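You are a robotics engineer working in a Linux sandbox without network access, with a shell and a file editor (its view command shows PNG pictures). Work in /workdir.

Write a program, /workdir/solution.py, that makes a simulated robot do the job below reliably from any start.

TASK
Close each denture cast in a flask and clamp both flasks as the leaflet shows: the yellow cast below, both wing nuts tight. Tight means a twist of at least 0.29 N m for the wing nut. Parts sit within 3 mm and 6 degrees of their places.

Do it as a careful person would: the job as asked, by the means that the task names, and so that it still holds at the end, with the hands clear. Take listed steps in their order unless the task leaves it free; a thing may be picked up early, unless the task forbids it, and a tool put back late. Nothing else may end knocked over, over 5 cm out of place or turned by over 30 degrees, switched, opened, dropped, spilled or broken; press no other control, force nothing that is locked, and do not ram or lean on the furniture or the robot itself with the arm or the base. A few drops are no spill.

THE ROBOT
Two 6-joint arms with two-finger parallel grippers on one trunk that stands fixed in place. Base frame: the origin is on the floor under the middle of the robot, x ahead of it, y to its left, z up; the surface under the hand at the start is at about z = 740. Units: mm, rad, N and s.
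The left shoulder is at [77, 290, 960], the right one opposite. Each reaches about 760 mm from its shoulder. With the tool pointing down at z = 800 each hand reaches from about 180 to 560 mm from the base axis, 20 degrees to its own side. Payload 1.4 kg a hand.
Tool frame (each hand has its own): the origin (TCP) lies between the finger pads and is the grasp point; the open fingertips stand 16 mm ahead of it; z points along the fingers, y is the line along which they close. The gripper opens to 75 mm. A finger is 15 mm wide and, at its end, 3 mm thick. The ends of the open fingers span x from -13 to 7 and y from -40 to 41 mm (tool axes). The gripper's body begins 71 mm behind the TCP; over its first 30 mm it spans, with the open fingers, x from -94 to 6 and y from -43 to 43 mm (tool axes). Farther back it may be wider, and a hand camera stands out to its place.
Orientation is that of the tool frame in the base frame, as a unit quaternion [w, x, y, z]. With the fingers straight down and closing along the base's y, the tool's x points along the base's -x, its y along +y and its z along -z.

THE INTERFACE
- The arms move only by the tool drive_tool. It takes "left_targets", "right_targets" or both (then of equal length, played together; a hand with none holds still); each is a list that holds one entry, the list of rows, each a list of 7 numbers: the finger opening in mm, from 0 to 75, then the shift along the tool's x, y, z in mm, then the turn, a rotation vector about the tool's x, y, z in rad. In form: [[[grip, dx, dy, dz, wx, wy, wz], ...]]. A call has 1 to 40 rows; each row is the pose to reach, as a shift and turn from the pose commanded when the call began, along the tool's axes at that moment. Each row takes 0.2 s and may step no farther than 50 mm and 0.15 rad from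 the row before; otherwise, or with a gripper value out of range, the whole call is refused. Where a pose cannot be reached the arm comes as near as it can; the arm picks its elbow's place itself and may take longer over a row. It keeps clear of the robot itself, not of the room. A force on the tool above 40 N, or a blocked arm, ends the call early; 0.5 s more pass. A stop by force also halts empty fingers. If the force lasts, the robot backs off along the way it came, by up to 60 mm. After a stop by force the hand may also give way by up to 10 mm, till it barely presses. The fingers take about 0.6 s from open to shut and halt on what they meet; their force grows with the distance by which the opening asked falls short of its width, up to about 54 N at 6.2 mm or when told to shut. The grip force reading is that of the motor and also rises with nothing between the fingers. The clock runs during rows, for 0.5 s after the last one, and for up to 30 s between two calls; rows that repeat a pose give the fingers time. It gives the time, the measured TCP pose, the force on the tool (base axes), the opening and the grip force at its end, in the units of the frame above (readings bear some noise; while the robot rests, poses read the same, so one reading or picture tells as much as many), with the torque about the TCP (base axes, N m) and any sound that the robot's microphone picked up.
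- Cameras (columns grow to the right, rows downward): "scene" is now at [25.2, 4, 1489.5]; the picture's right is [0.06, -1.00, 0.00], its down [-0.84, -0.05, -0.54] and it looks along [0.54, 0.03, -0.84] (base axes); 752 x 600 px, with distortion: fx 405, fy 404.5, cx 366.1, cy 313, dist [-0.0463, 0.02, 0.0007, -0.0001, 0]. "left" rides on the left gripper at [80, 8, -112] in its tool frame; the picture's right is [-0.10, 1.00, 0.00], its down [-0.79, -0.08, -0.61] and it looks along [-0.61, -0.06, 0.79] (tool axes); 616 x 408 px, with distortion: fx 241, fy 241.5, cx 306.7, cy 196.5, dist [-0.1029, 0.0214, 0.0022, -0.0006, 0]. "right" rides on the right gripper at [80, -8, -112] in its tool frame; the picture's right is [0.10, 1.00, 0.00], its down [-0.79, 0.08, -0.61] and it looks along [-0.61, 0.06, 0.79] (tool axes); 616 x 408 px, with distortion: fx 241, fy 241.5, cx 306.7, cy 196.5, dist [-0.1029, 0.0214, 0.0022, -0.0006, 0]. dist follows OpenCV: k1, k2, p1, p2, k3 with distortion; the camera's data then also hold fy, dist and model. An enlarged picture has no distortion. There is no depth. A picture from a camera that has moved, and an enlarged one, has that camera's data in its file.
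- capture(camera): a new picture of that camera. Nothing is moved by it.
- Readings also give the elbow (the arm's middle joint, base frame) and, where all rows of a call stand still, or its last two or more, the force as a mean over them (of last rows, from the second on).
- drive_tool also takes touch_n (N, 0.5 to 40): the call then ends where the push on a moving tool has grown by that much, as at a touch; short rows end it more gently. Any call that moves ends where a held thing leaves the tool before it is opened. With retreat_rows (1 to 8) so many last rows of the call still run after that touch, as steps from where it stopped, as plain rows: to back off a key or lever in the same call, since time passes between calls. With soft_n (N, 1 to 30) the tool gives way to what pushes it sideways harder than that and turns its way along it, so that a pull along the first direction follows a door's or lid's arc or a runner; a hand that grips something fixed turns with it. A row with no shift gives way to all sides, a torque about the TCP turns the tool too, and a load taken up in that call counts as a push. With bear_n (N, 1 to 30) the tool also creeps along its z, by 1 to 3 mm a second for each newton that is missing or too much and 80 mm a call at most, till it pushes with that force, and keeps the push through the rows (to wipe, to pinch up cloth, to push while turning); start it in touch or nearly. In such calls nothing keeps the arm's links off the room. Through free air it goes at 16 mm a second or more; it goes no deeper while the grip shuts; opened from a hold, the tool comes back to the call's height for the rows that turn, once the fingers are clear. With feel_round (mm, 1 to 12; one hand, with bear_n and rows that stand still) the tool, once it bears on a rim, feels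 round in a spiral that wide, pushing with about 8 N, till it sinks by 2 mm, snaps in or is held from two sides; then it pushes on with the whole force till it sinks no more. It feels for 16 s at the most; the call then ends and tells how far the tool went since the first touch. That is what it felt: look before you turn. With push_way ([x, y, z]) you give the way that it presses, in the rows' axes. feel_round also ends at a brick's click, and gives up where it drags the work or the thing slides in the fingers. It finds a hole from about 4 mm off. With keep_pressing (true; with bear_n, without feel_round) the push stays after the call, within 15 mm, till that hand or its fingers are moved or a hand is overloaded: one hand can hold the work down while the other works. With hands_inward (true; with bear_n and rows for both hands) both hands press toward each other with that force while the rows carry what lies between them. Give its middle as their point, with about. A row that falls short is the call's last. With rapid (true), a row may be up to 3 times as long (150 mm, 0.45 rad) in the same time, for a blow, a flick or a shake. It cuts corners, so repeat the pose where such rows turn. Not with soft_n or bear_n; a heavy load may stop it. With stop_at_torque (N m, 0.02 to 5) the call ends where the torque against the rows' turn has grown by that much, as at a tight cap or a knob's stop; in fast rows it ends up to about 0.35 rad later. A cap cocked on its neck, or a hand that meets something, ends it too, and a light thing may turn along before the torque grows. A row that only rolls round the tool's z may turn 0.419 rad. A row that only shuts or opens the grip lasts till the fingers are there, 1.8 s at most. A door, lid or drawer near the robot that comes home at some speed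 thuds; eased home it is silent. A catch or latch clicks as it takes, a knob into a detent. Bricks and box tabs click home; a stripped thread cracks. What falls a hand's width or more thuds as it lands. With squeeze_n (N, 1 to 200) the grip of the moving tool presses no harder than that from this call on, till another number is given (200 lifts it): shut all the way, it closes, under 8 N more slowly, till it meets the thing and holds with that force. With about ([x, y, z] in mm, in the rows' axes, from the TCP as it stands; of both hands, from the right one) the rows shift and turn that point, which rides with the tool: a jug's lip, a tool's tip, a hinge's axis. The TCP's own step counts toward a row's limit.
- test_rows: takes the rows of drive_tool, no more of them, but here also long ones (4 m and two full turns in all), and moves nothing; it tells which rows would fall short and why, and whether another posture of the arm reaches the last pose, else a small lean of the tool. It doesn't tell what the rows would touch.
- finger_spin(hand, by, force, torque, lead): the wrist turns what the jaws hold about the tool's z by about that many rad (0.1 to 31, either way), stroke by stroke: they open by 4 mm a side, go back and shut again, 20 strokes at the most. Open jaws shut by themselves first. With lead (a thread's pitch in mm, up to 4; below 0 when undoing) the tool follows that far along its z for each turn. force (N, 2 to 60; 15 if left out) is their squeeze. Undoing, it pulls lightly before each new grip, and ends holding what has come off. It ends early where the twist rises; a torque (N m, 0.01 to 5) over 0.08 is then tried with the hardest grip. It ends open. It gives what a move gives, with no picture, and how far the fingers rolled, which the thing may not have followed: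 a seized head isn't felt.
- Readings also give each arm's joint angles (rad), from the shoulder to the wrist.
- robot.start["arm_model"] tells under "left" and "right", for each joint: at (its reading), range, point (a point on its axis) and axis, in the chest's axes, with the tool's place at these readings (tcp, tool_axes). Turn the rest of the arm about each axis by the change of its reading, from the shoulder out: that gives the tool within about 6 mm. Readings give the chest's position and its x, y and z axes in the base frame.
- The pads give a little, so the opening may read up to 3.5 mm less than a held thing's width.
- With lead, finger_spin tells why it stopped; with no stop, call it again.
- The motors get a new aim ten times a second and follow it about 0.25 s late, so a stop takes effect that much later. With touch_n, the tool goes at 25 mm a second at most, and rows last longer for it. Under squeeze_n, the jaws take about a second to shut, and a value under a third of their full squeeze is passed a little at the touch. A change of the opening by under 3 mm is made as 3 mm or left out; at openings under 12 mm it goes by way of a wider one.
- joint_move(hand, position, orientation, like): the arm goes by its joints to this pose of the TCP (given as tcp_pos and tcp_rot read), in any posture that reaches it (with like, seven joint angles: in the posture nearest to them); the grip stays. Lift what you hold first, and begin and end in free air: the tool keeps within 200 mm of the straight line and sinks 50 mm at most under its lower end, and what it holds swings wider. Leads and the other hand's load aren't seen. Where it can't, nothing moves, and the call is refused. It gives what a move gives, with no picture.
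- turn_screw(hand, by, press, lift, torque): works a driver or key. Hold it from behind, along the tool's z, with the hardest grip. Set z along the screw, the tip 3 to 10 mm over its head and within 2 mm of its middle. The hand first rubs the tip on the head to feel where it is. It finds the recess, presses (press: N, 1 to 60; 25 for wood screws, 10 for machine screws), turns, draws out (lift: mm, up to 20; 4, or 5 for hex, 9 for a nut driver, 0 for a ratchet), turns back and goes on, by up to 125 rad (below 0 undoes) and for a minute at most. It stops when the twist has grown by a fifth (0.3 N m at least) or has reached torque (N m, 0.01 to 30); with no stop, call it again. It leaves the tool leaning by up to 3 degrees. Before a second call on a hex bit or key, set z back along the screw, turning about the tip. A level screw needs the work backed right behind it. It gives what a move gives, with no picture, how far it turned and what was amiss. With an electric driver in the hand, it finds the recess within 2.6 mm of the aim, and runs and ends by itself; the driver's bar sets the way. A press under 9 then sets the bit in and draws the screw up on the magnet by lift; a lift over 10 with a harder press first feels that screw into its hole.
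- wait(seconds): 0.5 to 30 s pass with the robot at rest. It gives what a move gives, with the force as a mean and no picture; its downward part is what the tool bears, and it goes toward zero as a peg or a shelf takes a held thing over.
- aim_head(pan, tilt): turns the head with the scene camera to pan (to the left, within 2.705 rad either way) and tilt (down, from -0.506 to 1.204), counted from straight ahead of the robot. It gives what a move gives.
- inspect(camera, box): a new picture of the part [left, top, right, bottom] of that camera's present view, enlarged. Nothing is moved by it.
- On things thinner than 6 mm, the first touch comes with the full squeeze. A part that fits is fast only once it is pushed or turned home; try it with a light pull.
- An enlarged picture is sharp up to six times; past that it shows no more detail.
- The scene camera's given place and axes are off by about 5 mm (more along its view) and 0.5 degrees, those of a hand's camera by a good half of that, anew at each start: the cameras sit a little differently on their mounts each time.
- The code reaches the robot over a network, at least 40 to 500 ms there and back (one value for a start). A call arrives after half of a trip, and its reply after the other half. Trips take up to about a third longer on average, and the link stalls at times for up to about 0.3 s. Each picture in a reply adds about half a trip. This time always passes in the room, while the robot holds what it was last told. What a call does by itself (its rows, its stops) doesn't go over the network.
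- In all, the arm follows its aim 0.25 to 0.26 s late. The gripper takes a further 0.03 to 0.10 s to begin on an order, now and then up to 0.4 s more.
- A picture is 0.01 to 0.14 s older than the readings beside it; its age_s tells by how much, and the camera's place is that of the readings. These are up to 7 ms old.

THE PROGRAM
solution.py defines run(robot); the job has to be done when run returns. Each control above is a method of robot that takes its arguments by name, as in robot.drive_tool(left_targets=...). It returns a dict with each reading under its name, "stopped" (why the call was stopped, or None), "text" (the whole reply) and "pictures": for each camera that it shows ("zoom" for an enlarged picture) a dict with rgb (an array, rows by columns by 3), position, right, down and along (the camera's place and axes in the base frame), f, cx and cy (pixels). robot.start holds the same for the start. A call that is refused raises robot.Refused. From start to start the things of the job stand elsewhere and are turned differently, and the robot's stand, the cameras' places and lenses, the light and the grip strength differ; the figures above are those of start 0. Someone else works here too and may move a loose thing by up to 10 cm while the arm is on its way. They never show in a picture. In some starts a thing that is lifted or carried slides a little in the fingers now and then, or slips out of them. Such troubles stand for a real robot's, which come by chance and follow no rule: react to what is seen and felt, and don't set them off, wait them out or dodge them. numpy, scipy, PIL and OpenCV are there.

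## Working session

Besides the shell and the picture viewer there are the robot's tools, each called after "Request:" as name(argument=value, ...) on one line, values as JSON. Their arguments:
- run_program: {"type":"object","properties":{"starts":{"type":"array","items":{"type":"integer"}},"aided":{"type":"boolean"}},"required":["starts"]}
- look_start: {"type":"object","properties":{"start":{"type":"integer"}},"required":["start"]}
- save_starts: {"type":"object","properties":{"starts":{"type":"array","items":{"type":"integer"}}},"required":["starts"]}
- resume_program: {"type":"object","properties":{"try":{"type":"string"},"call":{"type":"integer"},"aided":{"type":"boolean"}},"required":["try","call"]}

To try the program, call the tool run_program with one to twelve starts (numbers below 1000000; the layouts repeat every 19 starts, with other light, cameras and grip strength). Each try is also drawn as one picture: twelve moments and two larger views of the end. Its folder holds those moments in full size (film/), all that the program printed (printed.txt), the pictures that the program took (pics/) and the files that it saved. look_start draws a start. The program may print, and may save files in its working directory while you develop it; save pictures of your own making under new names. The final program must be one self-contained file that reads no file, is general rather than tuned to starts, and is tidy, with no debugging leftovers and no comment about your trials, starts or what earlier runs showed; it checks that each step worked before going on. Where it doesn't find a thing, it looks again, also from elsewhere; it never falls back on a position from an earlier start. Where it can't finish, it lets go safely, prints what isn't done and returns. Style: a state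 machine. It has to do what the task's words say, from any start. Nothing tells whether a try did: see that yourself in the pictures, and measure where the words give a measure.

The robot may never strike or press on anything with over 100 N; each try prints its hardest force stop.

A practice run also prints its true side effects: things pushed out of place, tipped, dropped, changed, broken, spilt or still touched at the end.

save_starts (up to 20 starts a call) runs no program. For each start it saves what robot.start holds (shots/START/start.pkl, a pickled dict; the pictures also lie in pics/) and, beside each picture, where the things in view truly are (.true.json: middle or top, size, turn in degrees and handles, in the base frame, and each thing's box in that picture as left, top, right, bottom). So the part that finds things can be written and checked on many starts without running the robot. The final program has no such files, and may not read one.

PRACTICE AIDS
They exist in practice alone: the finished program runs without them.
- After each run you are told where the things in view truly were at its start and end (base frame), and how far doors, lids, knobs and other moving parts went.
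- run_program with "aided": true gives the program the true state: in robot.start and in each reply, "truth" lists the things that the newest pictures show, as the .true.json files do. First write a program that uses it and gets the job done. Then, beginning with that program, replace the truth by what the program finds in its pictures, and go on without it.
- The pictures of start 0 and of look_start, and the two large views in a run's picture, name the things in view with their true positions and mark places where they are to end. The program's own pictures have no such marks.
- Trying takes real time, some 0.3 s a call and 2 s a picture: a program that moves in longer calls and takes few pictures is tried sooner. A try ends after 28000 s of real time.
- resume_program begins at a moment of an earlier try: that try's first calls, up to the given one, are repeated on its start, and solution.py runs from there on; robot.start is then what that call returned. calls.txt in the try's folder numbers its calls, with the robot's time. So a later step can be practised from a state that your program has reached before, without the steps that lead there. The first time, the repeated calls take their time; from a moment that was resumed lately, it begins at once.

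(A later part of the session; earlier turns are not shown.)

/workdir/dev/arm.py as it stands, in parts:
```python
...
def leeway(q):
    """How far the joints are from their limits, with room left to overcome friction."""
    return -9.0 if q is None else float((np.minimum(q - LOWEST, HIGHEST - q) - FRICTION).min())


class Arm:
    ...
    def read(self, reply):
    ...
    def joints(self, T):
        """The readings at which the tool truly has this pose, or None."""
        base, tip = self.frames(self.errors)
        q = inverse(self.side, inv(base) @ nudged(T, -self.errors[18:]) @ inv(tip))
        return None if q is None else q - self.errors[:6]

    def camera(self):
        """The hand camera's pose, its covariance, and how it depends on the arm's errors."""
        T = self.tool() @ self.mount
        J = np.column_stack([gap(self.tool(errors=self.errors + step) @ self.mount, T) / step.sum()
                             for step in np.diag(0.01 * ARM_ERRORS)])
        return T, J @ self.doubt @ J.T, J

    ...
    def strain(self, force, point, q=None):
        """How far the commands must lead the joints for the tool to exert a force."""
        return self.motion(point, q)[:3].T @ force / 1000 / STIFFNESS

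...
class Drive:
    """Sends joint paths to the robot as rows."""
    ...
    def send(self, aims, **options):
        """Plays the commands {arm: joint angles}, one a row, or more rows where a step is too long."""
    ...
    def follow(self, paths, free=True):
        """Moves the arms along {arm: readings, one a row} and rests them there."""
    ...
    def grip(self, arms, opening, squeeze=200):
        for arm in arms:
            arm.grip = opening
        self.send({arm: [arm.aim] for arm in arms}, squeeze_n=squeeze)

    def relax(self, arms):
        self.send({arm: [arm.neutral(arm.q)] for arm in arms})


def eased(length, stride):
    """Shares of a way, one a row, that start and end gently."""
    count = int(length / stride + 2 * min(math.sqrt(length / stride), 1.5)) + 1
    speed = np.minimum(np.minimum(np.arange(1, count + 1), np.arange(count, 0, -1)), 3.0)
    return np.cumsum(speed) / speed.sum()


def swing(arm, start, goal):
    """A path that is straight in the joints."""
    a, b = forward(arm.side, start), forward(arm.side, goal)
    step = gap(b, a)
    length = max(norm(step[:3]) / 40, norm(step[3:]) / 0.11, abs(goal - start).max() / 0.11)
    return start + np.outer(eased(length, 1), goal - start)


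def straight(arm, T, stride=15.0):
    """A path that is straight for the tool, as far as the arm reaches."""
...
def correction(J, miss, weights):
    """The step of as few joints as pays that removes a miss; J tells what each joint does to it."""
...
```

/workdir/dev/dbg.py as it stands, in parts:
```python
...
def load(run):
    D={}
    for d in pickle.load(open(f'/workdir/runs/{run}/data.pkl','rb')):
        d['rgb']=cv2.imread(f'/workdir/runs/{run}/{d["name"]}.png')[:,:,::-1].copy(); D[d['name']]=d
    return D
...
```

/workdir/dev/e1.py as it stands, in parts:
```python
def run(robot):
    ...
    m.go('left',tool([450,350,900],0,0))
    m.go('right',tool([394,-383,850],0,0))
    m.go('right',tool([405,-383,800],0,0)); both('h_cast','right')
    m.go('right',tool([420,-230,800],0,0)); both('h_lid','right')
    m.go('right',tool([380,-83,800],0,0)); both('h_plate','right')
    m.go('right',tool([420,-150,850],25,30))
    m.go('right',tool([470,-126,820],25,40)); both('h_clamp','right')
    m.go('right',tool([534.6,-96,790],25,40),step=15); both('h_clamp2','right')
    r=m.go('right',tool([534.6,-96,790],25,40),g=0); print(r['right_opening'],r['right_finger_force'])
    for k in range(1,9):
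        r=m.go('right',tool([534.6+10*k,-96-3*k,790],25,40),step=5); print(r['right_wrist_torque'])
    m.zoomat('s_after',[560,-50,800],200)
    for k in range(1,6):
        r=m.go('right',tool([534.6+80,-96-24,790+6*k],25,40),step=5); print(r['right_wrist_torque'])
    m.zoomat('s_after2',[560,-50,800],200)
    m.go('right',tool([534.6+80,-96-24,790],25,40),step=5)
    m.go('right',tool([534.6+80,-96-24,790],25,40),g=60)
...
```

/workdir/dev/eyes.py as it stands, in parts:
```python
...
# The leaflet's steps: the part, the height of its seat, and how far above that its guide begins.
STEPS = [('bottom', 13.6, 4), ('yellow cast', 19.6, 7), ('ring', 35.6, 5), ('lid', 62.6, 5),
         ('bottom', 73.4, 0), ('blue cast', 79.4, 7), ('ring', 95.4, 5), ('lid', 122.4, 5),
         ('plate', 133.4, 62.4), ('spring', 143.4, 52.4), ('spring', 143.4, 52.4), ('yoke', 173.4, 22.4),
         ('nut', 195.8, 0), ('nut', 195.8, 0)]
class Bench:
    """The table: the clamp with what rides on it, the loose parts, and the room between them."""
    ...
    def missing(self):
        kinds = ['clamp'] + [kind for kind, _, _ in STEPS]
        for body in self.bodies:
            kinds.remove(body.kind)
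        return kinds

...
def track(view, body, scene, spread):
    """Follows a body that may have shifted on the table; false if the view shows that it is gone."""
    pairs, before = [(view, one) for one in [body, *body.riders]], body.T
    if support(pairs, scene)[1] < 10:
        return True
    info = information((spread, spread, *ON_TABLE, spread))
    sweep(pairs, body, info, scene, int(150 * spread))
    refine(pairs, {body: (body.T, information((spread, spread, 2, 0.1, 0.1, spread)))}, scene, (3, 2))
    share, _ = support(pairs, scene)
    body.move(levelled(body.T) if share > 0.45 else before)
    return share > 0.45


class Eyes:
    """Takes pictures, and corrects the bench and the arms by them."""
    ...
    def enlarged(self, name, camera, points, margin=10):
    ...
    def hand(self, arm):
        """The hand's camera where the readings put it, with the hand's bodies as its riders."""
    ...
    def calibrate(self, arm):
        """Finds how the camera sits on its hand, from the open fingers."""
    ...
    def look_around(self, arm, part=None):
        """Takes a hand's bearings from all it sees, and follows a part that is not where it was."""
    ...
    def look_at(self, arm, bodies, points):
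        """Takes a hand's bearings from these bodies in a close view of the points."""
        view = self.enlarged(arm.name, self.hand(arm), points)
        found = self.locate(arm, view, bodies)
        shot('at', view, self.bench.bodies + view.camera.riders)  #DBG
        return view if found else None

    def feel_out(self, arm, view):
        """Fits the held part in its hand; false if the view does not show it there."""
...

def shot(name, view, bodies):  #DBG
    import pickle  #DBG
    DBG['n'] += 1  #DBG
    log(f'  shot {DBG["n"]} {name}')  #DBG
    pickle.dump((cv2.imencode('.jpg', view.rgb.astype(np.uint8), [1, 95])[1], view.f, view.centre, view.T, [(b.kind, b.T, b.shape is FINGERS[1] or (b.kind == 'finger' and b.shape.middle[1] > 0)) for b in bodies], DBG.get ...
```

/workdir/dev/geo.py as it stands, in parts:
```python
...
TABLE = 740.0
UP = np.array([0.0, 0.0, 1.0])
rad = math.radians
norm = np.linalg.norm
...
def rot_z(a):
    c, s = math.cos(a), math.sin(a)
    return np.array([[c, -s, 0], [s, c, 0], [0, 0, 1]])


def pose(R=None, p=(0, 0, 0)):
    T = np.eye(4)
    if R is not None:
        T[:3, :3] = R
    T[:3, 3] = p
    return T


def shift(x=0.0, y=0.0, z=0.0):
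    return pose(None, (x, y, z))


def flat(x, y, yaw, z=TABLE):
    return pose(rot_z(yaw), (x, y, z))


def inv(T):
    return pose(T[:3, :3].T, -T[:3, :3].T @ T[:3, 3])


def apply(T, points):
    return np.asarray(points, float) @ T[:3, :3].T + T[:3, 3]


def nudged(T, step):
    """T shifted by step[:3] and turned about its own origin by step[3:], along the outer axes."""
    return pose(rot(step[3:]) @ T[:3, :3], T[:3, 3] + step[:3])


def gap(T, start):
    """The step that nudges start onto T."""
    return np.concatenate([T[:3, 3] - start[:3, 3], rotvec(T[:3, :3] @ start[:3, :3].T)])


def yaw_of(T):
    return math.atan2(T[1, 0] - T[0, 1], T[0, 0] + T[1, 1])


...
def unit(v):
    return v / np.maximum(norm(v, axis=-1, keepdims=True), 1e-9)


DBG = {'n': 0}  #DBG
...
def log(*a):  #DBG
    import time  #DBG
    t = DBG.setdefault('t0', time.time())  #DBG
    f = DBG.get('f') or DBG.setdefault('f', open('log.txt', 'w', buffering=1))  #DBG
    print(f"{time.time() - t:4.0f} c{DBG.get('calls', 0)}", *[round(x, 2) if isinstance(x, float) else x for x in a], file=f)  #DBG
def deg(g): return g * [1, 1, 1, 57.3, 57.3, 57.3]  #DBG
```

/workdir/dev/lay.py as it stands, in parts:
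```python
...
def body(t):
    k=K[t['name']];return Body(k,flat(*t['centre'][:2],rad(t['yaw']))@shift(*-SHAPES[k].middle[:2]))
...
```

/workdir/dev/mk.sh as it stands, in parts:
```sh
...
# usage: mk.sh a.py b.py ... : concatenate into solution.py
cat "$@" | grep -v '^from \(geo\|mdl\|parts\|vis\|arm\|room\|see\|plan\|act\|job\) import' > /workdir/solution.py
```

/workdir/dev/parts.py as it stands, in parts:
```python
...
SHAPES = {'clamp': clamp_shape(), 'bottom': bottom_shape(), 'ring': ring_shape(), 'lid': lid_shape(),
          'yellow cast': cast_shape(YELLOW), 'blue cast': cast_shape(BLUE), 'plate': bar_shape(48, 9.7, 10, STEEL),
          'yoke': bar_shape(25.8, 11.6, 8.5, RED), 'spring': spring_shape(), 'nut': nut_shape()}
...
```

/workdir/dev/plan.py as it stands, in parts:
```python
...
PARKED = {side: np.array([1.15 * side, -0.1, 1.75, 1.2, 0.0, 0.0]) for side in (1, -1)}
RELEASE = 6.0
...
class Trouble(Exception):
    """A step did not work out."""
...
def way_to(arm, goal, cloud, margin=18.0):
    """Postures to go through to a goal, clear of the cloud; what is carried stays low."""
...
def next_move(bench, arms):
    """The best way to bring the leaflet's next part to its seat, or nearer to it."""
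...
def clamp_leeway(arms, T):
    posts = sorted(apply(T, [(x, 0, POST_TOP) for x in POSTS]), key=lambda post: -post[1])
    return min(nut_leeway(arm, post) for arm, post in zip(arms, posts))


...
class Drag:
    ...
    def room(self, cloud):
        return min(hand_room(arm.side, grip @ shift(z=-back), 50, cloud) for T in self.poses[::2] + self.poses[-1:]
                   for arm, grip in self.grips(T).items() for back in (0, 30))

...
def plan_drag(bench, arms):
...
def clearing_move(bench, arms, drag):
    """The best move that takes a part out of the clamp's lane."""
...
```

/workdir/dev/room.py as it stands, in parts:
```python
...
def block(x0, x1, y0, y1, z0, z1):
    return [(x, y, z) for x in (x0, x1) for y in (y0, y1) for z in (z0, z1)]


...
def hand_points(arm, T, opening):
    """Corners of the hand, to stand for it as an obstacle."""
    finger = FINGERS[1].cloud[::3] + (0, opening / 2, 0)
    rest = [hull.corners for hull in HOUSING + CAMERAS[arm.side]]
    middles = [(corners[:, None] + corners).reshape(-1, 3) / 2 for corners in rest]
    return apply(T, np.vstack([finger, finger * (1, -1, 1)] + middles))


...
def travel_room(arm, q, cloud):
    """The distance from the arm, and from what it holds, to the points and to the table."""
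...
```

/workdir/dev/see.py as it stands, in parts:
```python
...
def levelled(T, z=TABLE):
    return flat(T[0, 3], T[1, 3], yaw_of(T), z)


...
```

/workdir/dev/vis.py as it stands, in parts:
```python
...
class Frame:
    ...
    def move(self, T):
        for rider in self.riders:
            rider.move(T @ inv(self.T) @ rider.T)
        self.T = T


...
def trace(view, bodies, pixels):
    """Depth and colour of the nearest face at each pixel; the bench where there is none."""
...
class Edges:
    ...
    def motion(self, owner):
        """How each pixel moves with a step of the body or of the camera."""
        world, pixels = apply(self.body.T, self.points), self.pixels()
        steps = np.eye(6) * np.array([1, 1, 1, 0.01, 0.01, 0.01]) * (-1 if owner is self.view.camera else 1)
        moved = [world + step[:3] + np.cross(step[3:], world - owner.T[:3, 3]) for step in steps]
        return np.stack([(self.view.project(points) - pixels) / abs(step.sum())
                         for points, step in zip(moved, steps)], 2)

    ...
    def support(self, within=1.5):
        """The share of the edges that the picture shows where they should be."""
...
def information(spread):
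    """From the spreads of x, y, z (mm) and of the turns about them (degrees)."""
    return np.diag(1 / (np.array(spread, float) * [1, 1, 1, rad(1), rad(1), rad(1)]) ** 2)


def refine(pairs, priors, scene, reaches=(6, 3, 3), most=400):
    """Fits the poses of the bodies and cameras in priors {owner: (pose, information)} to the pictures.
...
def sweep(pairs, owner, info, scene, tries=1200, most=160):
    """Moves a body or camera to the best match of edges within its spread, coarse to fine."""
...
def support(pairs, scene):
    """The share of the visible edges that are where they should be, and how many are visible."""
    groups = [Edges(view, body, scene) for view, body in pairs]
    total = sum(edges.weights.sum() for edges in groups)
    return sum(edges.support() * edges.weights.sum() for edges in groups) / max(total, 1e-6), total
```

```bash
cd /workdir/dev; python3 - <<'E'
s=open('arm.py').read()
s=s.replace('''    def camera(self):
        """The hand camera's pose, its covariance, and how it depends on the arm's errors."""
        T = self.tool() @ self.mount
        J = np.column_stack([gap(self.tool(errors=self.errors + step) @ self.mount, T) / step.sum()''','''    def camera(self, q=None):
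        """The hand camera's pose, its covariance, and how it depends on the arm's errors."""
        T = self.tool(q) @ self.mount
        J = np.column_stack([gap(self.tool(q, self.errors + step) @ self.mount, T) / step.sum()''')
open('arm.py','w').write(s)
s=open('eyes.py').read()
s=s.replace('''    body.move(levelled(body.T) if share > 0.45 else before)
''','''    step = gap(body.T, before) * (1, 1, 0, 0, 0, 1)
    body.move(nudged(before, step) if share > 0.45 else before)
''')
s=s.replace('''

def shot(''','''
    def judge(self, view, part):
        """Fits a part that was let go; false if the view does not show it near its pose."""
        scene, pairs, before = self.bench.bodies + view.camera.riders + [part], [(view, part)], part.T
        for spread in (1.2, 3, 7):
            part.move(before)
            info = information([spread] * 6)
            sweep(pairs, part, info, scene)
            refine(pairs, {part: (before, info)}, scene, (4, 3, 2))
            share, seen = support(pairs, scene)
            log(f'  judge s{spread} share {share:.2f} seen {seen:.0f}', deg(gap(part.T, before)))  #DBG
            if share > 0.5:
                shot('judge', view, scene)  #DBG
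                return True
        part.move(before)
        return False


def shot(''',1)
open('eyes.py','w').write(s)
E
cat > act.py <<'E'
from plan import *
# ---------------------------------------------------------------- what the hands do

SQUEEZE = {'yellow cast': 25, 'blue cast': 25, 'spring': 25}


def weighing(*spread):
    return np.sqrt(information(spread))


class Hands:
    """The arms' skills.  Each raises Trouble if its check fails."""

    def __init__(self, robot):
        self.bench, self.drive = Bench(), Drive(robot)
        self.eyes, self.arms = Eyes(robot, self.bench), self.drive.arms

    def other(self, arm):
        return self.arms[arm is self.arms[0]]

    def travel(self, arm, goal, short=0.0):
        """Goes round what is in the way to a posture or tool pose, or stops that far short of it."""
        goal = arm.joints(goal) if goal.ndim == 2 else goal
        if leeway(goal) < -0.03:
            raise Trouble('a pose is out of reach')
        other = self.other(arm)
        cloud = np.vstack([self.bench.cloud(), hand_points(other, other.tool(), other.opening)])
        doubt = math.sqrt(np.trace(arm.camera(goal)[1][:3, :3]))
        stops = [arm.q, *way_to(arm, goal, cloud, 15 + doubt)]
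        end = arm.tool(goal)[:3, 3]
        while short and len(stops) > 1 and norm(arm.tool(stops[-1])[:3, 3] - end) < short:
            step = stops[-2] - stops[-1]
            stops[-1:] = [stops[-1] + 0.03 * unit(step)] if norm(step) > 0.03 else []
        legs = [swing(arm, a, b) for a, b in zip(stops, stops[1:])]
        if legs:
            self.drive.follow({arm: np.vstack([np.vstack([leg, leg[-1]]) for leg in legs])[:-1]})

    def park(self, *arms):
        for arm in arms:
            if norm(arm.q - PARKED[arm.side]) > 0.2:
                self.travel(arm, PARKED[arm.side])

    def slide(self, arm, T, stride=12.0, free=True):
        self.drive.follow({arm: straight(arm, T, stride)}, free)

    def rise(self, arm, height):
        self.slide(arm, shift(z=height) @ arm.tool(), free=False)

    def settle(self, arm, T, weights, tries=3):
        for _ in range(tries):
            tool = arm.tool()
            step = correction(arm.motion(tool[:3, 3]), gap(T, tool), weights)
            if not step.any():
                break
            self.drive.follow({arm: (arm.q + step)[None]})

    def let_go(self, arm, opening):
        """Opens the hand without strain in the arm; returns what it held."""
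        part, arm.held = arm.held, None
        part.move(arm.tool() @ arm.hold)
        self.drive.relax([arm])
        self.drive.grip([arm], min(opening, 75.0))
        return part

    def approach(self, arm, part, grasp):
        """Brings the open fingers round a part."""
        eyes = self.eyes
        clearance = part.cloud[:, 2].max() + 9 - apply(part.T @ grasp.T, (0, 0, 16))[2]
        self.slide(arm, shift(z=clearance) @ part.T @ grasp.T)
        if not eyes.look_at(arm, [part], around_hand(arm, part)):
            eyes.look_around(arm, part)
            raise Trouble(f'the {part.kind} is not where it was')
        self.settle(arm, shift(z=clearance) @ part.T @ grasp.T, weighing(1.5, 1.5, 5, 3, 3, 2))
        self.slide(arm, part.T @ grasp.T, 8)
        self.settle(arm, part.T @ grasp.T, weighing(1.2, 1.2, 1.2, 3, 3, 2), 2)
        miss = gap(inv(part.T @ grasp.T) @ arm.tool(), np.eye(4))
        log('at grasp', deg(miss))  #DBG
        if norm(miss[:3]) > 6:
            self.rise(arm, 45)
            raise Trouble(f'the fingers did not get round the {part.kind}')
        return miss

    def take(self, move):
        arm, part, grasp = move.arm, move.part, move.grasp
        self.park(self.other(arm))
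        arm.grip, planned = grasp.opening, part.T
        cloud = self.bench.cloud()
        above = [arm.joints(shift(z=z) @ part.T @ grasp.T) for z in (75, 60, 45)]
        self.travel(arm, next((q for q in above if leeway(q) > 0.02 and travel_room(arm, q, cloud) > 12), above[-1]))
        self.eyes.look_around(arm, part)
        if part not in self.bench.loose or norm(gap(part.T, planned) * (1, 1, 1, 60, 60, 60)) > 12:
            raise Trouble(f'the {part.kind} has been moved')
        miss = self.approach(arm, part, grasp)
        self.drive.grip([arm], 0.0, SQUEEZE.get(part.kind, 200))
        log('gripped', part.kind, arm.opening, 'of', grasp.width, 'force', DBG['reply'][arm.name + '_finger_force'])  #DBG
        self.bench.loose.remove(part)
        arm.held, arm.hold = part, inv(grasp.T @ nudged(np.eye(4), miss * (1, 0, 1, 0, 1, 0)))
        low = arm.tool()
        if -5 < arm.opening - grasp.width < 4:
            self.rise(arm, 28)
            if self.eyes.feel_out(arm, self.eyes.enlarged(arm.name, self.eyes.hand(arm), around_hand(arm, part))):
                return
            self.slide(arm, low, free=False)
        self.put_back(arm, grasp.opening)
        raise Trouble(f'the {part.kind} is not well in the hand')

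    def put_back(self, arm, opening):
        """Lets go of a part that stands on something, and looks where it is."""
        part = self.let_go(arm, opening)
        if part.T[2, 3] < TABLE + 10:
            part.move(levelled(part.T))
        self.bench.loose.append(part)
        self.rise(arm, 45)
        self.eyes.look_around(arm, part)

    def set_down(self, move):
        arm = move.arm
        self.travel(arm, shift(z=28) @ move.goal @ inv(arm.hold))
        self.eyes.look_around(arm)
        self.slide(arm, shift(z=-3) @ move.goal @ inv(arm.hold), 8, free=False)
        self.put_back(arm, move.grasp.opening)

    def sight(self, arm, target):
        """Finds the held part's pose against the clamp and what is on it."""
        part, eyes = arm.held, self.eyes
        corners = part.shape.hull.corners
        points = np.vstack([apply(arm.tool() @ arm.hold, corners), apply(target, block(-35, 35, -35, 35, -25, 0)),
                            apply(shift(z=-20) @ target, corners)])
        view = eyes.look_at(arm, self.bench.stack, points)
        if not view or not eyes.feel_out(arm, view):
            raise Trouble(f'the {part.kind} or its seat does not show')
        return arm.tool() @ arm.hold

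    def miss_of(self, part, T, target):
        """The step from a part's pose to the nearest pose that is as good as the target."""
        miss = gap(target, T)
        if part.kind in ('spring', 'nut'):
            miss = gap(target @ pose(rot_z(yaw_of(T) - yaw_of(target))), T)
        return miss

    def line_up(self, arm, entry, hover):
        """Steers the held part to where lowering the upper arm alone takes it to the entry."""
        part = arm.held
        tolerance = 0.8 if part.kind in ('bottom', 'yellow cast', 'blue cast') else 0.5
        weights = weighing(tolerance, tolerance, 2.5, *[1.3 if part.shape.radius > 30 else 2.5] * 2,
                           60 * tolerance / part.shape.radius)
        for _ in range(8):
            T = self.sight(arm, entry)
            J = arm.motion(T[:3, 3])
            arc = J[:, 1] / J[2, 1]
            along_arc = np.eye(6) - np.outer(arc * (1, 1, 0, 1, 1, 1), np.eye(6)[2])
            miss = self.miss_of(part, T, entry) + hover * arc
            step = correction(J, miss, weights @ along_arc)
            log('line up', deg(along_arc @ miss), 'step', step * 1000)  #DBG
            if not step.any():
                break
            self.drive.follow({arm: (arm.q + step)[None]})

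    def lower(self, arm, entry, seat, push):
        """Lowers the held part through its entry to its seat, and leans on it."""
        T = arm.tool() @ arm.hold
        arc = np.eye(6)[1] * (entry[2, 3] - 1.5 - T[2, 3]) / arm.motion(T[:3, 3])[2, 1]
        path = [arm.q + arc / 2, arm.q + arc, arm.q + arc]
        inside, depth = arm.tool(path[-1]), entry[2, 3] - seat[2, 3]
        if depth > 8:
            path += [arm.joints(shift(z=-depth * share) @ inside) for share in eased(depth, 7)]
        else:
            path += [arm.q + arc * (1 + depth / (T[2, 3] - entry[2, 3] + 1.5))]
        aims = arm.aims(np.array(path))
        aims[2] = aims[1]
        aims = np.where(abs(np.array(path) - arm.q) < 1e-5, arm.aim, aims)
        pressed = aims[-1] + arm.strain(-push * UP, seat[:3, 3])
        self.drive.send({arm: [*aims, pressed, pressed]})

    def put_on(self, move):
        """Seats the held part on the clamp."""
        arm, part, seat = move.arm, move.part, move.goal
        entry = shift(z=STEPS[len(self.bench.clamp.riders)][2]) @ seat
        self.travel(arm, shift(z=13) @ entry @ inv(arm.hold), 90)
        self.eyes.look_around(arm)
        self.travel(arm, shift(z=13) @ entry @ inv(arm.hold))
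        for _ in range(4):
            self.line_up(arm, entry, 6)
            self.lower(arm, entry, seat, 2)
            log('lowered', deg(self.miss_of(part, arm.tool() @ arm.hold, seat)), arm.force)  #DBG
            miss = self.miss_of(part, self.sight(arm, seat), seat)
            log('seen   ', deg(miss))  #DBG
            if abs(miss[2]) < 2.5 and norm(miss[:2]) < 2:
                return
            self.slide(arm, shift(z=entry[2, 3] + 9 - part.T[2, 3]) @ arm.tool(), free=False)
        raise Trouble(f'the {part.kind} does not go on')

    def leave(self, move):
        """Lets go of the part on the clamp, and checks how it sits."""
        arm, seat, bench = move.arm, move.goal, self.bench
        part = self.let_go(arm, move.grasp.width + RELEASE + 2)
        bench.loose.append(part)
        self.rise(arm, max(25, STEPS[len(bench.clamp.riders)][2] - 15))
        view = self.eyes.look_at(arm, bench.stack, np.vstack([part.cloud, part.cloud - 25 * UP, part.T[:3, 3] + block(-40, 40, -40, 40, 0, 0)]))
        if not view or not self.eyes.judge(view, part):
            raise Trouble(f'the {part.kind} does not show on the clamp')
        miss = self.miss_of(part, part.T, seat)
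        log('SITS', part.kind, deg(miss))  #DBG
        if abs(miss[2]) > 2 or norm(miss[:2]) > 2.2 or norm(miss[3:]) > rad(4 if part.shape.radius > 30 else 7):
            raise Trouble(f'the {part.kind} sits badly')
        part.move(levelled(part.T, seat[2, 3]))
        bench.loose.remove(part)
        bench.clamp.riders.append(part)

    def pull(self, drag):
        """Pulls the clamp to where the hands reach its top."""
        bench, drive = self.bench, self.drive
        for arm in self.arms:
            arm.grip = 50.0
            self.travel(arm, drag.grips(bench.clamp.T)[arm] @ shift(z=-55))
            if not self.eyes.look_around(arm, None):
                raise Trouble('the clamp does not show')
        grips = drag.grips(bench.clamp.T)
        drive.follow({arm: straight(arm, grips[arm]) for arm in self.arms})
        for arm in self.arms:
            self.settle(arm, grips[arm], weighing(3, 3, 4, 4, 4, 4))
        drive.grip(self.arms, 0.0, 20)
        log('posts', [arm.opening for arm in self.arms])  #DBG
        held = all(5 < arm.opening < 13 for arm in self.arms)
        if held:
            start, aim = bench.clamp.T, drag.goal
            for _ in range(3):
                step = gap(aim, start)
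                poses = [nudged(start, share * step) for share in eased(norm(step[:3]) + 70 * abs(step[5]), 10)]
                drive.follow({arm: np.array([arm.joints(drag.grips(T)[arm]) for T in poses]) for arm in self.arms}, False)
                low, high = (arm.tool()[:3, 3] for arm in sorted(self.arms, key=drag.posts.get))
                bench.clamp.move(flat(*(low + high)[:2] / 2, math.atan2(*(high - low)[1::-1])))
                miss = gap(drag.goal, bench.clamp.T)
                log('dragged', deg(miss), [arm.force for arm in self.arms])  #DBG
                if norm(miss[:2]) < 6 and abs(miss[5]) < rad(5):
                    break
                start, aim = aim, nudged(aim, miss)
            drive.relax(self.arms)
        drive.grip(self.arms, 50.0)
        drive.follow({arm: straight(arm, arm.tool() @ shift(z=-50) , 20) for arm in self.arms}, False)
        if not held:
            raise Trouble('the hands did not get hold of the posts')


def around_hand(arm, part):
    """Points that frame a part and the fingertips."""
    return np.vstack([part.cloud[::5], apply(arm.tool(), block(-22, 22, -25, 25, 5, 25))])
E
cat > job.py <<'E'
from act import *
# ---------------------------------------------------------------- the job


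class Job:
    """The state machine: each state does its work and returns the next state, or None at the end."""

    def __init__(self, robot):
        self.hands = Hands(robot)
        self.bench, self.eyes, self.arms = self.hands.bench, self.hands.eyes, self.hands.arms
        self.move, self.drag, self.troubles = None, None, 0

    def run(self):
        state = self.begin
        state = resumed(self) or state  #DBG
        while state:
            checkpoint(self, state)  #DBG
            try:
                state = state()
            except (Trouble, Stopped) as trouble:
                log('TROUBLE', repr(trouble))  #DBG
                self.troubles += 1
                state = self.recover if self.troubles < 6 else None

    def begin(self):
        for arm in self.arms:
            self.eyes.calibrate(arm)
        self.hands.drive.follow({arm: swing(arm, arm.q, PARKED[arm.side]) for arm in self.arms})
        return self.survey

    def survey(self):
        self.hands.park(*self.arms)
        for turn in (0, -0.3, 0.3):
            self.eyes.survey(turn)
            if not self.bench.missing():
                break
        return self.choose

    def choose(self):
        bench = self.bench
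        if len(bench.clamp.riders) == len(STEPS) - 2:
            return None
        if not bench.clamp.riders and clamp_leeway(self.arms, bench.clamp.T) < 0.05:
            self.drag = plan_drag(bench, self.arms)
            if not self.drag.blockers:
                return self.pull
            self.move = clearing_move(bench, self.arms, self.drag)
        else:
            self.move = next_move(bench, self.arms)
        m = self.move  #DBG
        log('MOVE', m and (m.part.kind, m.arm.name, round(m.cost, 1), 'p', round(math.degrees(m.grasp.pitch)), m.part.T[:2, 3].round(), m.to_seat or m.goal[:2, 3].round()))  #DBG
        return self.take if self.move else None

    def pull(self):
        self.hands.pull(self.drag)
        return self.survey

    def take(self):
        self.hands.take(self.move)
        return self.put_on if self.move.to_seat else self.set_down

    def set_down(self):
        self.hands.set_down(self.move)
        return self.survey if self.bench.missing() else self.choose

    def put_on(self):
        self.hands.put_on(self.move)
        return self.leave

    def leave(self):
        self.hands.leave(self.move)
        return self.choose

    def recover(self):
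        if any(arm.held for arm in self.arms):
            return None
        return self.survey if self.bench.missing() else self.choose


def run(robot):
    robot = Proxy(robot)  #DBG
    Job(robot).run()


class Proxy:  #DBG
    def __init__(s, r): s.r = r; s.start = r.start; s.Refused = r.Refused; s.config = config()  #DBG
    def __getattr__(s, n):  #DBG
        def call(**k):  #DBG
            r = getattr(s.r, n)(**k); DBG['calls'] = DBG.get('calls', 0) + 1  #DBG
            t = r.get('truth'); DBG['time'] = r.get('time', DBG.get('time'))  #DBG
            if t is not None: DBG['truth'] = t['things'] if isinstance(t, dict) else t  #DBG
            if r.get('stopped'): log('STOPPED', r['text'][:400])  #DBG
            return r  #DBG
        return call  #DBG
def config():  #DBG
    return DBG.setdefault('config', CONFIG)  #DBG
def pickler():  #DBG
    import pickle  #DBG
    class P(pickle.Pickler):  #DBG
        def persistent_id(s, o):  #DBG
            if isinstance(o, Proxy): return ('robot', 0)  #DBG
            if isinstance(o, type) and globals().get(o.__name__) is o and o.__module__ == Job.__module__: return ('class', o.__name__)  #DBG
            if isinstance(o, Shape): return ('shape', [k for k in SHAPES if SHAPES[k] is o][0])  #DBG
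    return P  #DBG
def checkpoint(job, state):  #DBG
    log('STATE', state.__name__, 'robot time', DBG.get('time'))  #DBG
    with open(f'ck{DBG.get("calls", 0)}_{state.__name__}.pkl', 'wb') as f:  #DBG
        free = job.bench.free  #DBG
        job.bench.free = free if free is None else np.minimum(free, 255).astype(np.uint8)  #DBG
        for lens in job.eyes.lenses.values(): lens['rgb'] = np.zeros(lens['rgb'].shape[:2] + (0,))  #DBG
        pickler()(f).dump((job.__dict__, state.__name__, DBG.get('calls', 0)))  #DBG
    if config().get('until') and config()['until'](job, state): raise SystemExit  #DBG
def resumed(job):  #DBG
    import pickle  #DBG
    if not config().get('resume'): return None  #DBG
    robot = job.eyes.robot  #DBG
    class U(pickle.Unpickler):  #DBG
        def persistent_load(s, p): return robot if p[0] == 'robot' else globals()[p[1]] if p[0] == 'class' else SHAPES[p[1]]  #DBG
    d, name, DBG['calls'] = U(open(config()['resume'], 'rb')).load()  #DBG
    job.__dict__.update(d); job.troubles = 0  #DBG
    return getattr(job, config().get('state', name))  #DBG
E
python3 - <<'E'
s=open('/workdir/dev/job.py').read()
s=s.replace("    Job(robot).run()\n","""    if config().get('resume'):  #DBG
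        job = Job.__new__(Job); job.eyes = Eyes.__new__(Eyes); job.eyes.robot = robot  #DBG
        return job.run()  #DBG
    Job(robot).run()
""").replace("    if config().get('until') and config()['until'](job, state): raise SystemExit  #DBG\n","    return config().get('until') and config()['until'](job, state.__name__)  #DBG\n").replace("            checkpoint(self, state)  #DBG","            if checkpoint(self, state): break  #DBG")
open('/workdir/dev/job.py','w').write(s)
E
cat > build.sh <<'E'
#!/bin/bash
# build.sh 'config dict' | final
cd /workdir/dev
cat geo.py mdl.py parts.py vis.py arm.py room.py see.py eyes.py plan.py act.py job.py | grep -v '^from \(geo\|mdl\|parts\|vis\|arm\|room\|see\|eyes\|plan\|act\|job\) import' > /workdir/solution.py
if [ "$1" = final ]; then python3 - <<'P'
import re
s=''.join(l for l in open('/workdir/solution.py') if '#DBG' not in l)
open('/workdir/solution.py','w').write(re.sub(r'\n{4,}','\n\n\n',s).rstrip()+'\n')
P
else echo "CONFIG = dict($1)  #DBG" >> /workdir/solution.py; fi
python3 -m py_compile /workdir/solution.py
E
chmod +x build.sh; ./build.sh "until=lambda j,s: j.bench.clamp and len(j.bench.clamp.riders)>=4"; python3 -c "
import pickle;print(pickle.load(open('/workdir/shots/0/start.pkl','rb')).keys())"
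```

```text
dict_keys(['stopped', 'text', 'time', 'left_tcp_pos', 'left_tcp_rot', 'left_ft_force', 'left_wrist_torque', 'left_opening', 'left_finger_force', 'left_joint angles', 'left_elbow', 'right_tcp_pos', 'right_tcp_rot', 'right_ft_force', 'right_wrist_torque', 'right_opening', 'right_finger_force', 'right_joint angles', 'right_elbow', 'chest position', 'chest axes', 'head pan, tilt', 'pictures', 'arm_model'])
```

Request:
run_program(starts=[7], aided=true)

```text
start 7: the program did not end by itself; ended at 38672 s after 15566 calls; force stops 0; side effects: none; picture: runs/015_start7/film.png
truly, at the start (base frame, mm): flask clamp middle [512.0, -34.0, 838.0], turned -70.0 degrees; flask bottom middle [354.0, 243.0, 753.0], turned -10.0 degrees; yellow denture cast middle [394.0, -383.0, 753.0], turned 165.0 degrees; flask ring middle [461.0, 411.0, 756.0], turned -180.0 degrees; flask lid middle [398.0, -230.0, 745.0], turned -90.0 degrees; flask bottom middle [540.0, 135.0, 753.0], turned 172.0 degrees; blue denture cast middle [534.0, -384.0, 753.0], turned 177.0 degrees; flask ring middle [551.0, 284.0, 756.0], turned 96.0 degrees; flask lid middle [499.0, -250.0, 745.0], turned -90.0 degrees; pressure plate middle [374.0, -83.0, 745.0], turned -91.0 degrees; red yoke middle [627.0, -312.0, 746.0], turned 100.0 degrees; green spring middle [555.0, 412.0, 755.0], turned 171.0 degrees; green spring middle [407.0, 137.0, 755.0], turned -74.0 degrees; wing nut middle [736.0, 247.0, 751.0], turned 52.0 degrees; wing nut middle [710.0, 88.0, 751.0], turned 92.0 degrees
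truly, at the end (base frame, mm): flask clamp middle [367.0, -5.0, 838.0], turned -89.0 degrees; flask bottom middle [344.0, 243.0, 753.0], turned -8.0 degrees; yellow denture cast middle [394.0, -383.0, 753.0], turned 165.0 degrees; flask ring middle [461.0, 411.0, 756.0], turned -180.0 degrees; flask lid middle [398.0, -230.0, 745.0], turned -90.0 degrees; flask bottom middle [540.0, 135.0, 753.0], turned 172.0 degrees; blue denture cast middle [534.0, -384.0, 753.0], turned 177.0 degrees; flask ring middle [551.0, 284.0, 756.0], turned 96.0 degrees; flask lid middle [499.0, -250.0, 745.0], turned -90.0 degrees; pressure plate middle [437.0, 248.0, 745.0], turned -91.0 degrees; red yoke middle [627.0, -312.0, 746.0], turned 100.0 degrees; green spring middle [555.0, 412.0, 755.0], turned 171.0 degrees; green spring middle [407.0, 137.0, 755.0], turned -74.0 degrees; wing nut middle [736.0, 247.0, 751.0], turned 52.0 degrees; wing nut middle [710.0, 88.0, 751.0], turned 92.0 degrees
```

```bash
cd /workdir/runs/015_start7; du -sh .; df -h /workdir | tail -1; ls | wc -l; grep -v shot log.txt | head -120 | cut -c1-190
```

```text
2.6G	.
/dev/vda        252G  5.0G   77G   7% /
6033
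   0 c2 STATE begin robot time 2.0
   1 c3 calibrate [-4.7 -0.4  2.4 -0.3 -0.0  0.2] (np.float64(0.8989349466805892), np.float64(123.46403601698883))
   2 c4 calibrate [-1.5  2.4  1.2  0.0  0.1 -0.1] (np.float64(0.8800465241958039), np.float64(124.79544972441536))
   5 c5   f l n14 [-3.3 -1.6  3.9  6.4  2.0  2.1] mm [-0.4 -2.5 -0.8] None [-0.2 -1.2 -0.8]
   5 c5   f r n14 [ 1.4 -1.1  1.6  5.8  3.5  3.1] mm [ 0.0  2.0 -0.3] None [-1.2  0.8 -0.6]
   5 c5 STATE survey robot time 7.4
  22 c8 survey missing []
  22 c8 STATE choose robot time 7.4
  23 c8 MOVE ('plate', 'left', np.float64(2.4), 'p', 0, array([369.0, -77.0]), array([450.0, 250.0]))
  23 c8 STATE take robot time 7.4
  39 c10   f l n39 [  1.0   1.1  -8.3  -3.1 -14.1  -4.3] mm [ 0.1 -3.1  0.8] None [ 0.1 -0.3  1.0]
  40 c11   locate l w1 f241 share 0.78 seen 464 [-11.3  -4.4   2.2   0.7  -3.6  -1.3]
  43 c12   f l n8 [  1.7 -14.3  13.4   1.5   0.2  -1.6] mm [0.1 1.4 3.9] None [-2.8  4.3 -0.1]
  44 c13   locate l w1 f364 share 0.89 seen 70 [-0.7  1.2 -1.5 -0.2 -0.3 -0.1]
  45 c14   f l n1 [  0.3   1.6 -12.3   0.6   4.6  -0.0] mm [ 2.2 -1.5  2.1] None [-2.9  1.6  1.3]
  46 c15   f l n1 [ -0.1   1.1 -10.8   2.9   0.1   0.1] mm [ 1.0 -1.4  1.9] None [-4.3  5.3  1.4]
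  47 c16   f l n1 [  0.1   2.0 -17.5   2.8   0.1  -0.0] mm [ 1.9 -2.6  3.0] None [-4.6  5.3  1.1]
  49 c17   f l n7 [ 1.2 -1.5 -5.6 -4.1 -0.1  0.7] mm [ 2.0 -1.8  1.8] None [-0.2  0.3  0.6]
  50 c18   f l n1 [ 0.3  0.7 -4.0  1.8  0.2  0.8] mm [ 0.4 -0.2  0.6] None [-1.4  1.9 -1.1]
  50 c18 at grasp [-0.2  0.7 -0.4 -0.1 -0.2 -0.6]
  52 c19 gripped plate 47.7 of 48 force 51.6
  56 c20   f l n6 [ -0.2 -12.5  -1.3 -69.2   3.2  -7.5] mm [ 12.1 -15.2   2.0] plate [ 3.2 -6.1  2.2]
  57 c21   held s1 share 0.75 seen 60 [-0.4 -0.1 -0.7 -0.0 -1.6  0.0]
  57 c21 STATE set_down robot time 51.6
  69 c22   f l n27 [  0.1  31.2  23.4  -5.3 -11.3   4.4] mm [-13.4   1.8 -16.7] plate [-1.8  0.5 -5.5]
  70 c23   locate l w1 f241 share 0.77 seen 544 [-5.5  1.4 -0.5 -0.2  0.0  0.0]
  74 c24   f l n8 [  0.0 -10.3   7.0  64.2  -5.2   3.0] mm [-15.8   3.1   3.6] plate [-3.0 -1.3  2.1]
  78 c27   f l n7 [ 2.6 10.8 -2.4 -4.6 -0.4  0.8] mm [ 0.4  0.9 -3.6] None [ 0.7 -0.2 -0.8]
  79 c28   locate l w1 f241 share 0.64 seen 714 [ 0.7  0.1  0.2 -0.0 -0.1 -0.1]
  79 c28 STATE choose robot time 70.1
  79 c28 STATE pull robot time 70.1
  83 c29   f l n26 [-0.7  4.1 -0.7 21.0 -1.1 -2.7] mm [-2.7  1.3 -5.8] None [-1.2 -0.2 -0.7]
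  85 c30   locate l w1 f241 share 0.86 seen 633 [-2.9  2.6  0.8 -0.0  0.0  0.2]
  89 c31   f r n31 [-2.5  5.0 -9.0  9.7  5.0 -3.1] mm [ 1.3  0.4 -1.1] None [ 1.2 -0.4  0.7]
  90 c32   locate r w1 f241 share 0.77 seen 536 [-4.9  2.3  6.6 -2.0 -4.2  1.4]
  92 c33   f l n8 [ 0.1 -4.4  1.1 -0.8 -2.8  2.0] mm [-0.1 -0.6  1.9] None [-0.5  0.0 -0.3]
  92 c33   f r n9 [  4.1  -1.0   4.1 -16.0   2.0  -1.5] mm [-0.3  2.7  2.3] None [-0.2 -0.1 -0.3]
  93 c34   f r n1 [ 0.2 -0.2  0.2 -4.6  2.1  2.0] mm [0.4 0.6 1.0] None [-0.2  0.2  0.3]
  95 c35 posts [9.6, 9.9]
 101 c36   f l n21 [  2.2   2.4  -5.1  -4.0 -25.6 -19.6] mm [ 0.2 -3.3  1.4] None [ 3.1 -2.8 -0.6]
 101 c36   f r n21 [-23.1   4.2   2.4   5.9 -25.1  -6.5] mm [  6.5 -11.7  -3.3] None [ 1.3 -3.3 -1.4]
 101 c36 dragged [-3.5  7.6  0.0  0.0  0.0 -2.5] [array([ 3.1, -2.8, -0.6]), array([ 1.3, -3.3, -1.4])]
 104 c37   f l n4 [ -9.5   2.9  -7.7  -0.6 -16.6  -7.7] mm [-1.3 -6.4  1.2] None [ 2.0 -2.5  0.4]
 104 c37   f r n4 [-28.7   3.4   3.7   5.0 -39.2  -6.7] mm [  9.4 -15.3  -3.2] None [ 1.7 -5.3  0.4]
 104 c37 dragged [-0.5  3.3  0.0  0.0  0.0 -1.9] [array([ 2.0, -2.5,  0.4]), array([ 1.7, -5.3,  0.4])]
 108 c40   f l n6 [ 0.4 -3.6 -1.7 -5.0  0.1  0.1] mm [ 1.4 -0.8  2.7] None [-1.6  0.0  1.9]
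 108 c40   f r n6 [ 1.2 -5.2  2.6  2.1 -2.9 -3.0] mm [-0.6 -0.4  0.5] None [-0.4 -0.3  0.1]
 108 c40 STATE survey robot time 108.2
 113 c42   f l n36 [-0.2 -4.0 -2.8 -3.7  0.1  5.0] mm [0.7 1.0 1.9] None [ 0.9  0.5 -0.3]
 119 c44   f r n33 [ 4.9  6.7 -1.5  2.9 -5.3 -5.0] mm [ 0.6  0.2 -1.3] None [ 0.1  0.2 -0.7]
 123 c47 survey missing []
 123 c47 STATE choose robot time 127.3
 123 c47 STATE pull robot time 127.3
 128 c49   f l n23 [-0.9 12.0  6.4  6.9 -5.9  7.6] mm [-4.6  1.3 -7.0] None [-0.1 -0.4 -2.6]
 129 c50   locate l w1 f241 share 0.83 seen 616 [-0.7  0.2  1.2  0.1 -0.2  0.3]
 133 c52   f r n23 [-3.2  9.7  6.8  9.4 23.9 -1.6] mm [-5.5 -0.7 -7.2] None [ 0.1 -0.4 -1.8]
 134 c53   locate r w1 f241 share 0.81 seen 350 [-1.1  5.3  2.0  0.2 -0.4 -0.0]
 136 c54   f l n8 [ 0.1 -0.2 -4.2  6.1 -0.1 -2.6] mm [ 0.7 -0.4  0.0] None [-0.2 -0.2  0.4]
 136 c54   f r n8 [-1.6 -3.2 -2.4 -1.7 -0.0  8.0] mm [1.8 0.1 2.3] None [-0.1 -0.4  0.1]
 138 c55 posts [9.6, 9.6]
 142 c56   f l n6 [ 14.0  -0.5   4.9  -1.9   5.7 -10.3] mm [ 2.9  6.4 -0.7] None [-0.2  2.5  0.7]
 142 c56   f r n6 [  6.9   9.1 -14.3  -7.5  27.9   8.4] mm [0.0 8.5 2.3] None [ 3.7  3.5 -0.1]
 142 c56 dragged [-1.5 -7.4  0.0  0.0  0.0  1.2] [array([-0.2,  2.5,  0.7]), array([ 3.7,  3.5, -0.1])]
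 145 c57   f l n3 [18.6  3.3  2.5 -3.1 18.0 -9.0] mm [ 5.8  9.1 -1.2] None [1.6 1.9 0.4]
 145 c57   f r n3 [ 16.4  10.0 -13.1 -10.2  27.8   8.5] mm [-2.2 11.4  2.2] None [0.7 5.9 0.7]
 145 c57 dragged [-0.3 -2.8  0.0  0.0  0.0  2.2] [array([1.6, 1.9, 0.4]), array([0.7, 5.9, 0.7])]
 149 c60   f l n6 [ 7.9 -6.3  2.7 -7.4 -2.5 -2.2] mm [1.9 1.6 2.8] None [-1.2  0.3 -1.1]
 149 c60   f r n6 [ 1.9 -6.3  1.9 -1.7 -4.9  9.6] mm [ 0.5 -0.4  1.8] None [-0.6 -0.2  0.2]
 149 c60 STATE survey robot time 161.4
 154 c62   f l n30 [ -3.4   1.7   7.2 -10.4   1.9   3.1] mm [ 1.2  0.7 -2.1] None [-1.0  0.0 -1.9]
 159 c64   f r n33 [ 5.1 -2.5  3.8 -1.6 -7.1 -2.0] mm [ 0.1  0.6 -0.4] None [-1.2  0.3 -0.9]
 163 c67 survey missing []
 163 c67 STATE choose robot time 179.2
 163 c67 STATE pull robot time 179.2
 168 c69   f l n23 [ 1.4  0.9 -1.9 16.2 -3.7  8.6] mm [-1.6  0.5 -3.0] None [ 0.6 -0.8 -1.2]
 169 c70   locate l w1 f241 share 0.83 seen 517 [-0.5  0.1 -0.1 -0.0 -0.2  0.1]
 173 c72   f r n23 [ 2.1  7.9 -5.3 13.0 17.6  2.1] mm [-2.7  2.4 -3.5] None [ 0.3  0.7 -1.2]
 174 c73   locate r w1 f241 share 0.81 seen 330 [-0.7  1.6  0.1  0.0 -0.2  0.0]
 176 c74   f l n7 [  0.3   0.7  -1.8 -13.1   9.3  -0.4] mm [ 2.8 -0.0  3.0] None [-0.3 -0.5 -0.1]
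 176 c74   f r n7 [ 5.3 -4.8 -8.4 -1.2 -4.9  1.4] mm [2.4 3.2 4.5] None [0.6 0.1 0.2]
 177 c75   f l n1 [  1.8  -0.6  -0.6 -11.8   1.5   0.0] mm [ 2.0 -0.3  2.8] None [-0.5 -0.4 -0.7]
 178 c76   f r n1 [ 1.0  0.1 -0.3 -9.5 -4.2  2.1] mm [1.3 0.5 2.0] None [0.1 0.3 0.5]
 181 c77 posts [9.3, 9.6]
 184 c78   f l n3 [ 10.7  -3.2   5.4 -12.9  -0.5  -2.2] mm [2.6 3.3 2.4] None [-4.7  3.7  3.6]
 184 c78   f r n3 [ 7.9 -2.3 -6.5  5.9 10.9 -1.2] mm [-1.4  5.1  1.5] None [ 1.5  3.5 -0.5]
 184 c78 dragged [-0.6 -4.2  0.0  0.0  0.0  1.7] [array([-4.7,  3.7,  3.6]), array([ 1.5,  3.5, -0.5])]
 189 c81   f l n6 [ 5.7 -0.5 -2.7 -2.1 -2.1 -6.6] mm [2.2 0.8 1.4] None [ 0.5 -0.3 -0.8]
 189 c81   f r n6 [ -2.3 -12.9   0.9   7.8  -3.5   3.9] mm [ 0.8 -1.3  2.3] None [-0.3 -0.9  1.4]
 189 c81 STATE survey robot time 213.4
 195 c83   f l n30 [ 1.9  8.4 -1.2 -0.6  2.1 -2.0] mm [-0.5  1.2 -1.8] None [ 1.2  0.4 -0.5]
 201 c85   f r n33 [ 0.0 -2.5  8.5  2.1 -9.2  2.0] mm [-2.4  1.5 -1.9] None [ 0.6 -0.8  0.5]
 205 c88 survey missing []
 205 c88 STATE choose robot time 231.2
 205 c88 STATE pull robot time 231.2
 211 c90   f l n23 [ 4.8 -1.2  5.6  5.9 -2.9  8.6] mm [-1.7  2.2 -2.5] None [-0.1 -0.5  0.2]
 212 c91   locate l w1 f241 share 0.83 seen 527 [-0.8 -0.4 -0.1 -0.0 -0.2 -0.0]
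 217 c93   f r n23 [-3.2  0.2  1.1 11.3 10.8 -2.4] mm [-2.1 -0.5 -2.7] None [-0.4 -0.3 -1.0]
 218 c94   locate r w1 f241 share 0.79 seen 333 [-0.2  0.8 -0.2  0.0 -0.2 -0.0]
 220 c95   f l n7 [-1.5 -2.0 -1.8 -5.0  4.2  0.0] mm [ 1.3 -0.8  2.3] None [ 0.0 -0.5 -1.1]
 220 c95   f r n7 [ 0.4 -0.1 -7.6 -3.1 -1.0 -1.1] mm [2.6 1.9 2.9] None [ 1.1  0.2 -1.0]
 220 c96   f r n1 [ 0.4 -0.4  0.4  3.9  0.2 -0.0] mm [-0.6 -0.2 -0.7] None [ 1.2  0.2 -1.6]
 223 c97 posts [9.3, 9.6]
 225 c98   f l n3 [ 7.7 -4.9  4.5 -6.3  0.5 -2.8] mm [1.7 2.7 1.9] None [-4.8  4.8  5.0]
 225 c98   f r n3 [ 7.5  1.0 -5.8 13.2 11.9  2.1] mm [-2.6  4.0 -1.4] None [0.3 2.8 0.5]
 225 c98 dragged [ 0.5 -3.4  0.0  0.0  0.0  1.9] [array([-4.8,  4.8,  5.0]), array([0.3, 2.8, 0.5])]
 230 c101   f l n6 [ 3.7 -7.5 -1.1 -1.6 -4.6 -0.3] mm [ 1.4 -0.4  3.1] None [0.5 0.1 1.7]
 230 c101   f r n6 [  3.4 -11.3   7.3  -8.3  -5.2   3.6] mm [-0.4 -0.1  3.1] None [-0.3 -0.9  0.8]
 230 c101 STATE survey robot time 264.0
 236 c103   f l n30 [-3.1  3.8  0.7 -1.2  2.2  0.0] mm [ 0.6  0.1 -1.1] None [ 0.9 -1.0 -1.7]
 242 c105   f r n33 [ 2.8  2.2  2.4 -3.8 -9.3  0.0] mm [-0.4 -0.9 -1.1] None [ 0.4  0.2 -0.9]
 246 c108 survey missing []
 246 c108 STATE choose robot time 281.8
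 246 c108 STATE pull robot time 281.8
 252 c110   f l n23 [ 7.1  8.4 -3.9  6.6 -2.4  8.9] mm [ 0.7  1.5 -2.8] None [-0.5  0.1 -0.7]
 253 c111   locate l w1 f241 share 0.83 seen 523 [-0.6 -0.3 -0.4 -0.0 -0.1  0.0]
 259 c113   f r n23 [-2.8 -0.4  9.6 -1.5 16.3 -0.7] mm [-3.8 -0.5 -2.4] None [ 0.7 -0.7 -2.0]
 260 c114   locate r w1 f241 share 0.80 seen 335 [-0.1  0.7 -0.2  0.1 -0.1 -0.0]
 262 c115   f l n7 [ 0.3 -8.6 -7.7  5.5  2.9 -1.9] mm [ 3.0 -1.3  4.3] None [ 0.2  0.3 -0.2]
 262 c115   f r n8 [-0.8 -7.0 -3.1  0.5  3.5  0.0] mm [1.4 1.3 3.4] None [-0.2 -0.6  0.2]
 263 c116   f l n1 [  1.5  -0.0   0.3 -10.5   2.5  -0.1] mm [1.6 0.1 2.1] None [-0.2 -0.2 -0.9]
```

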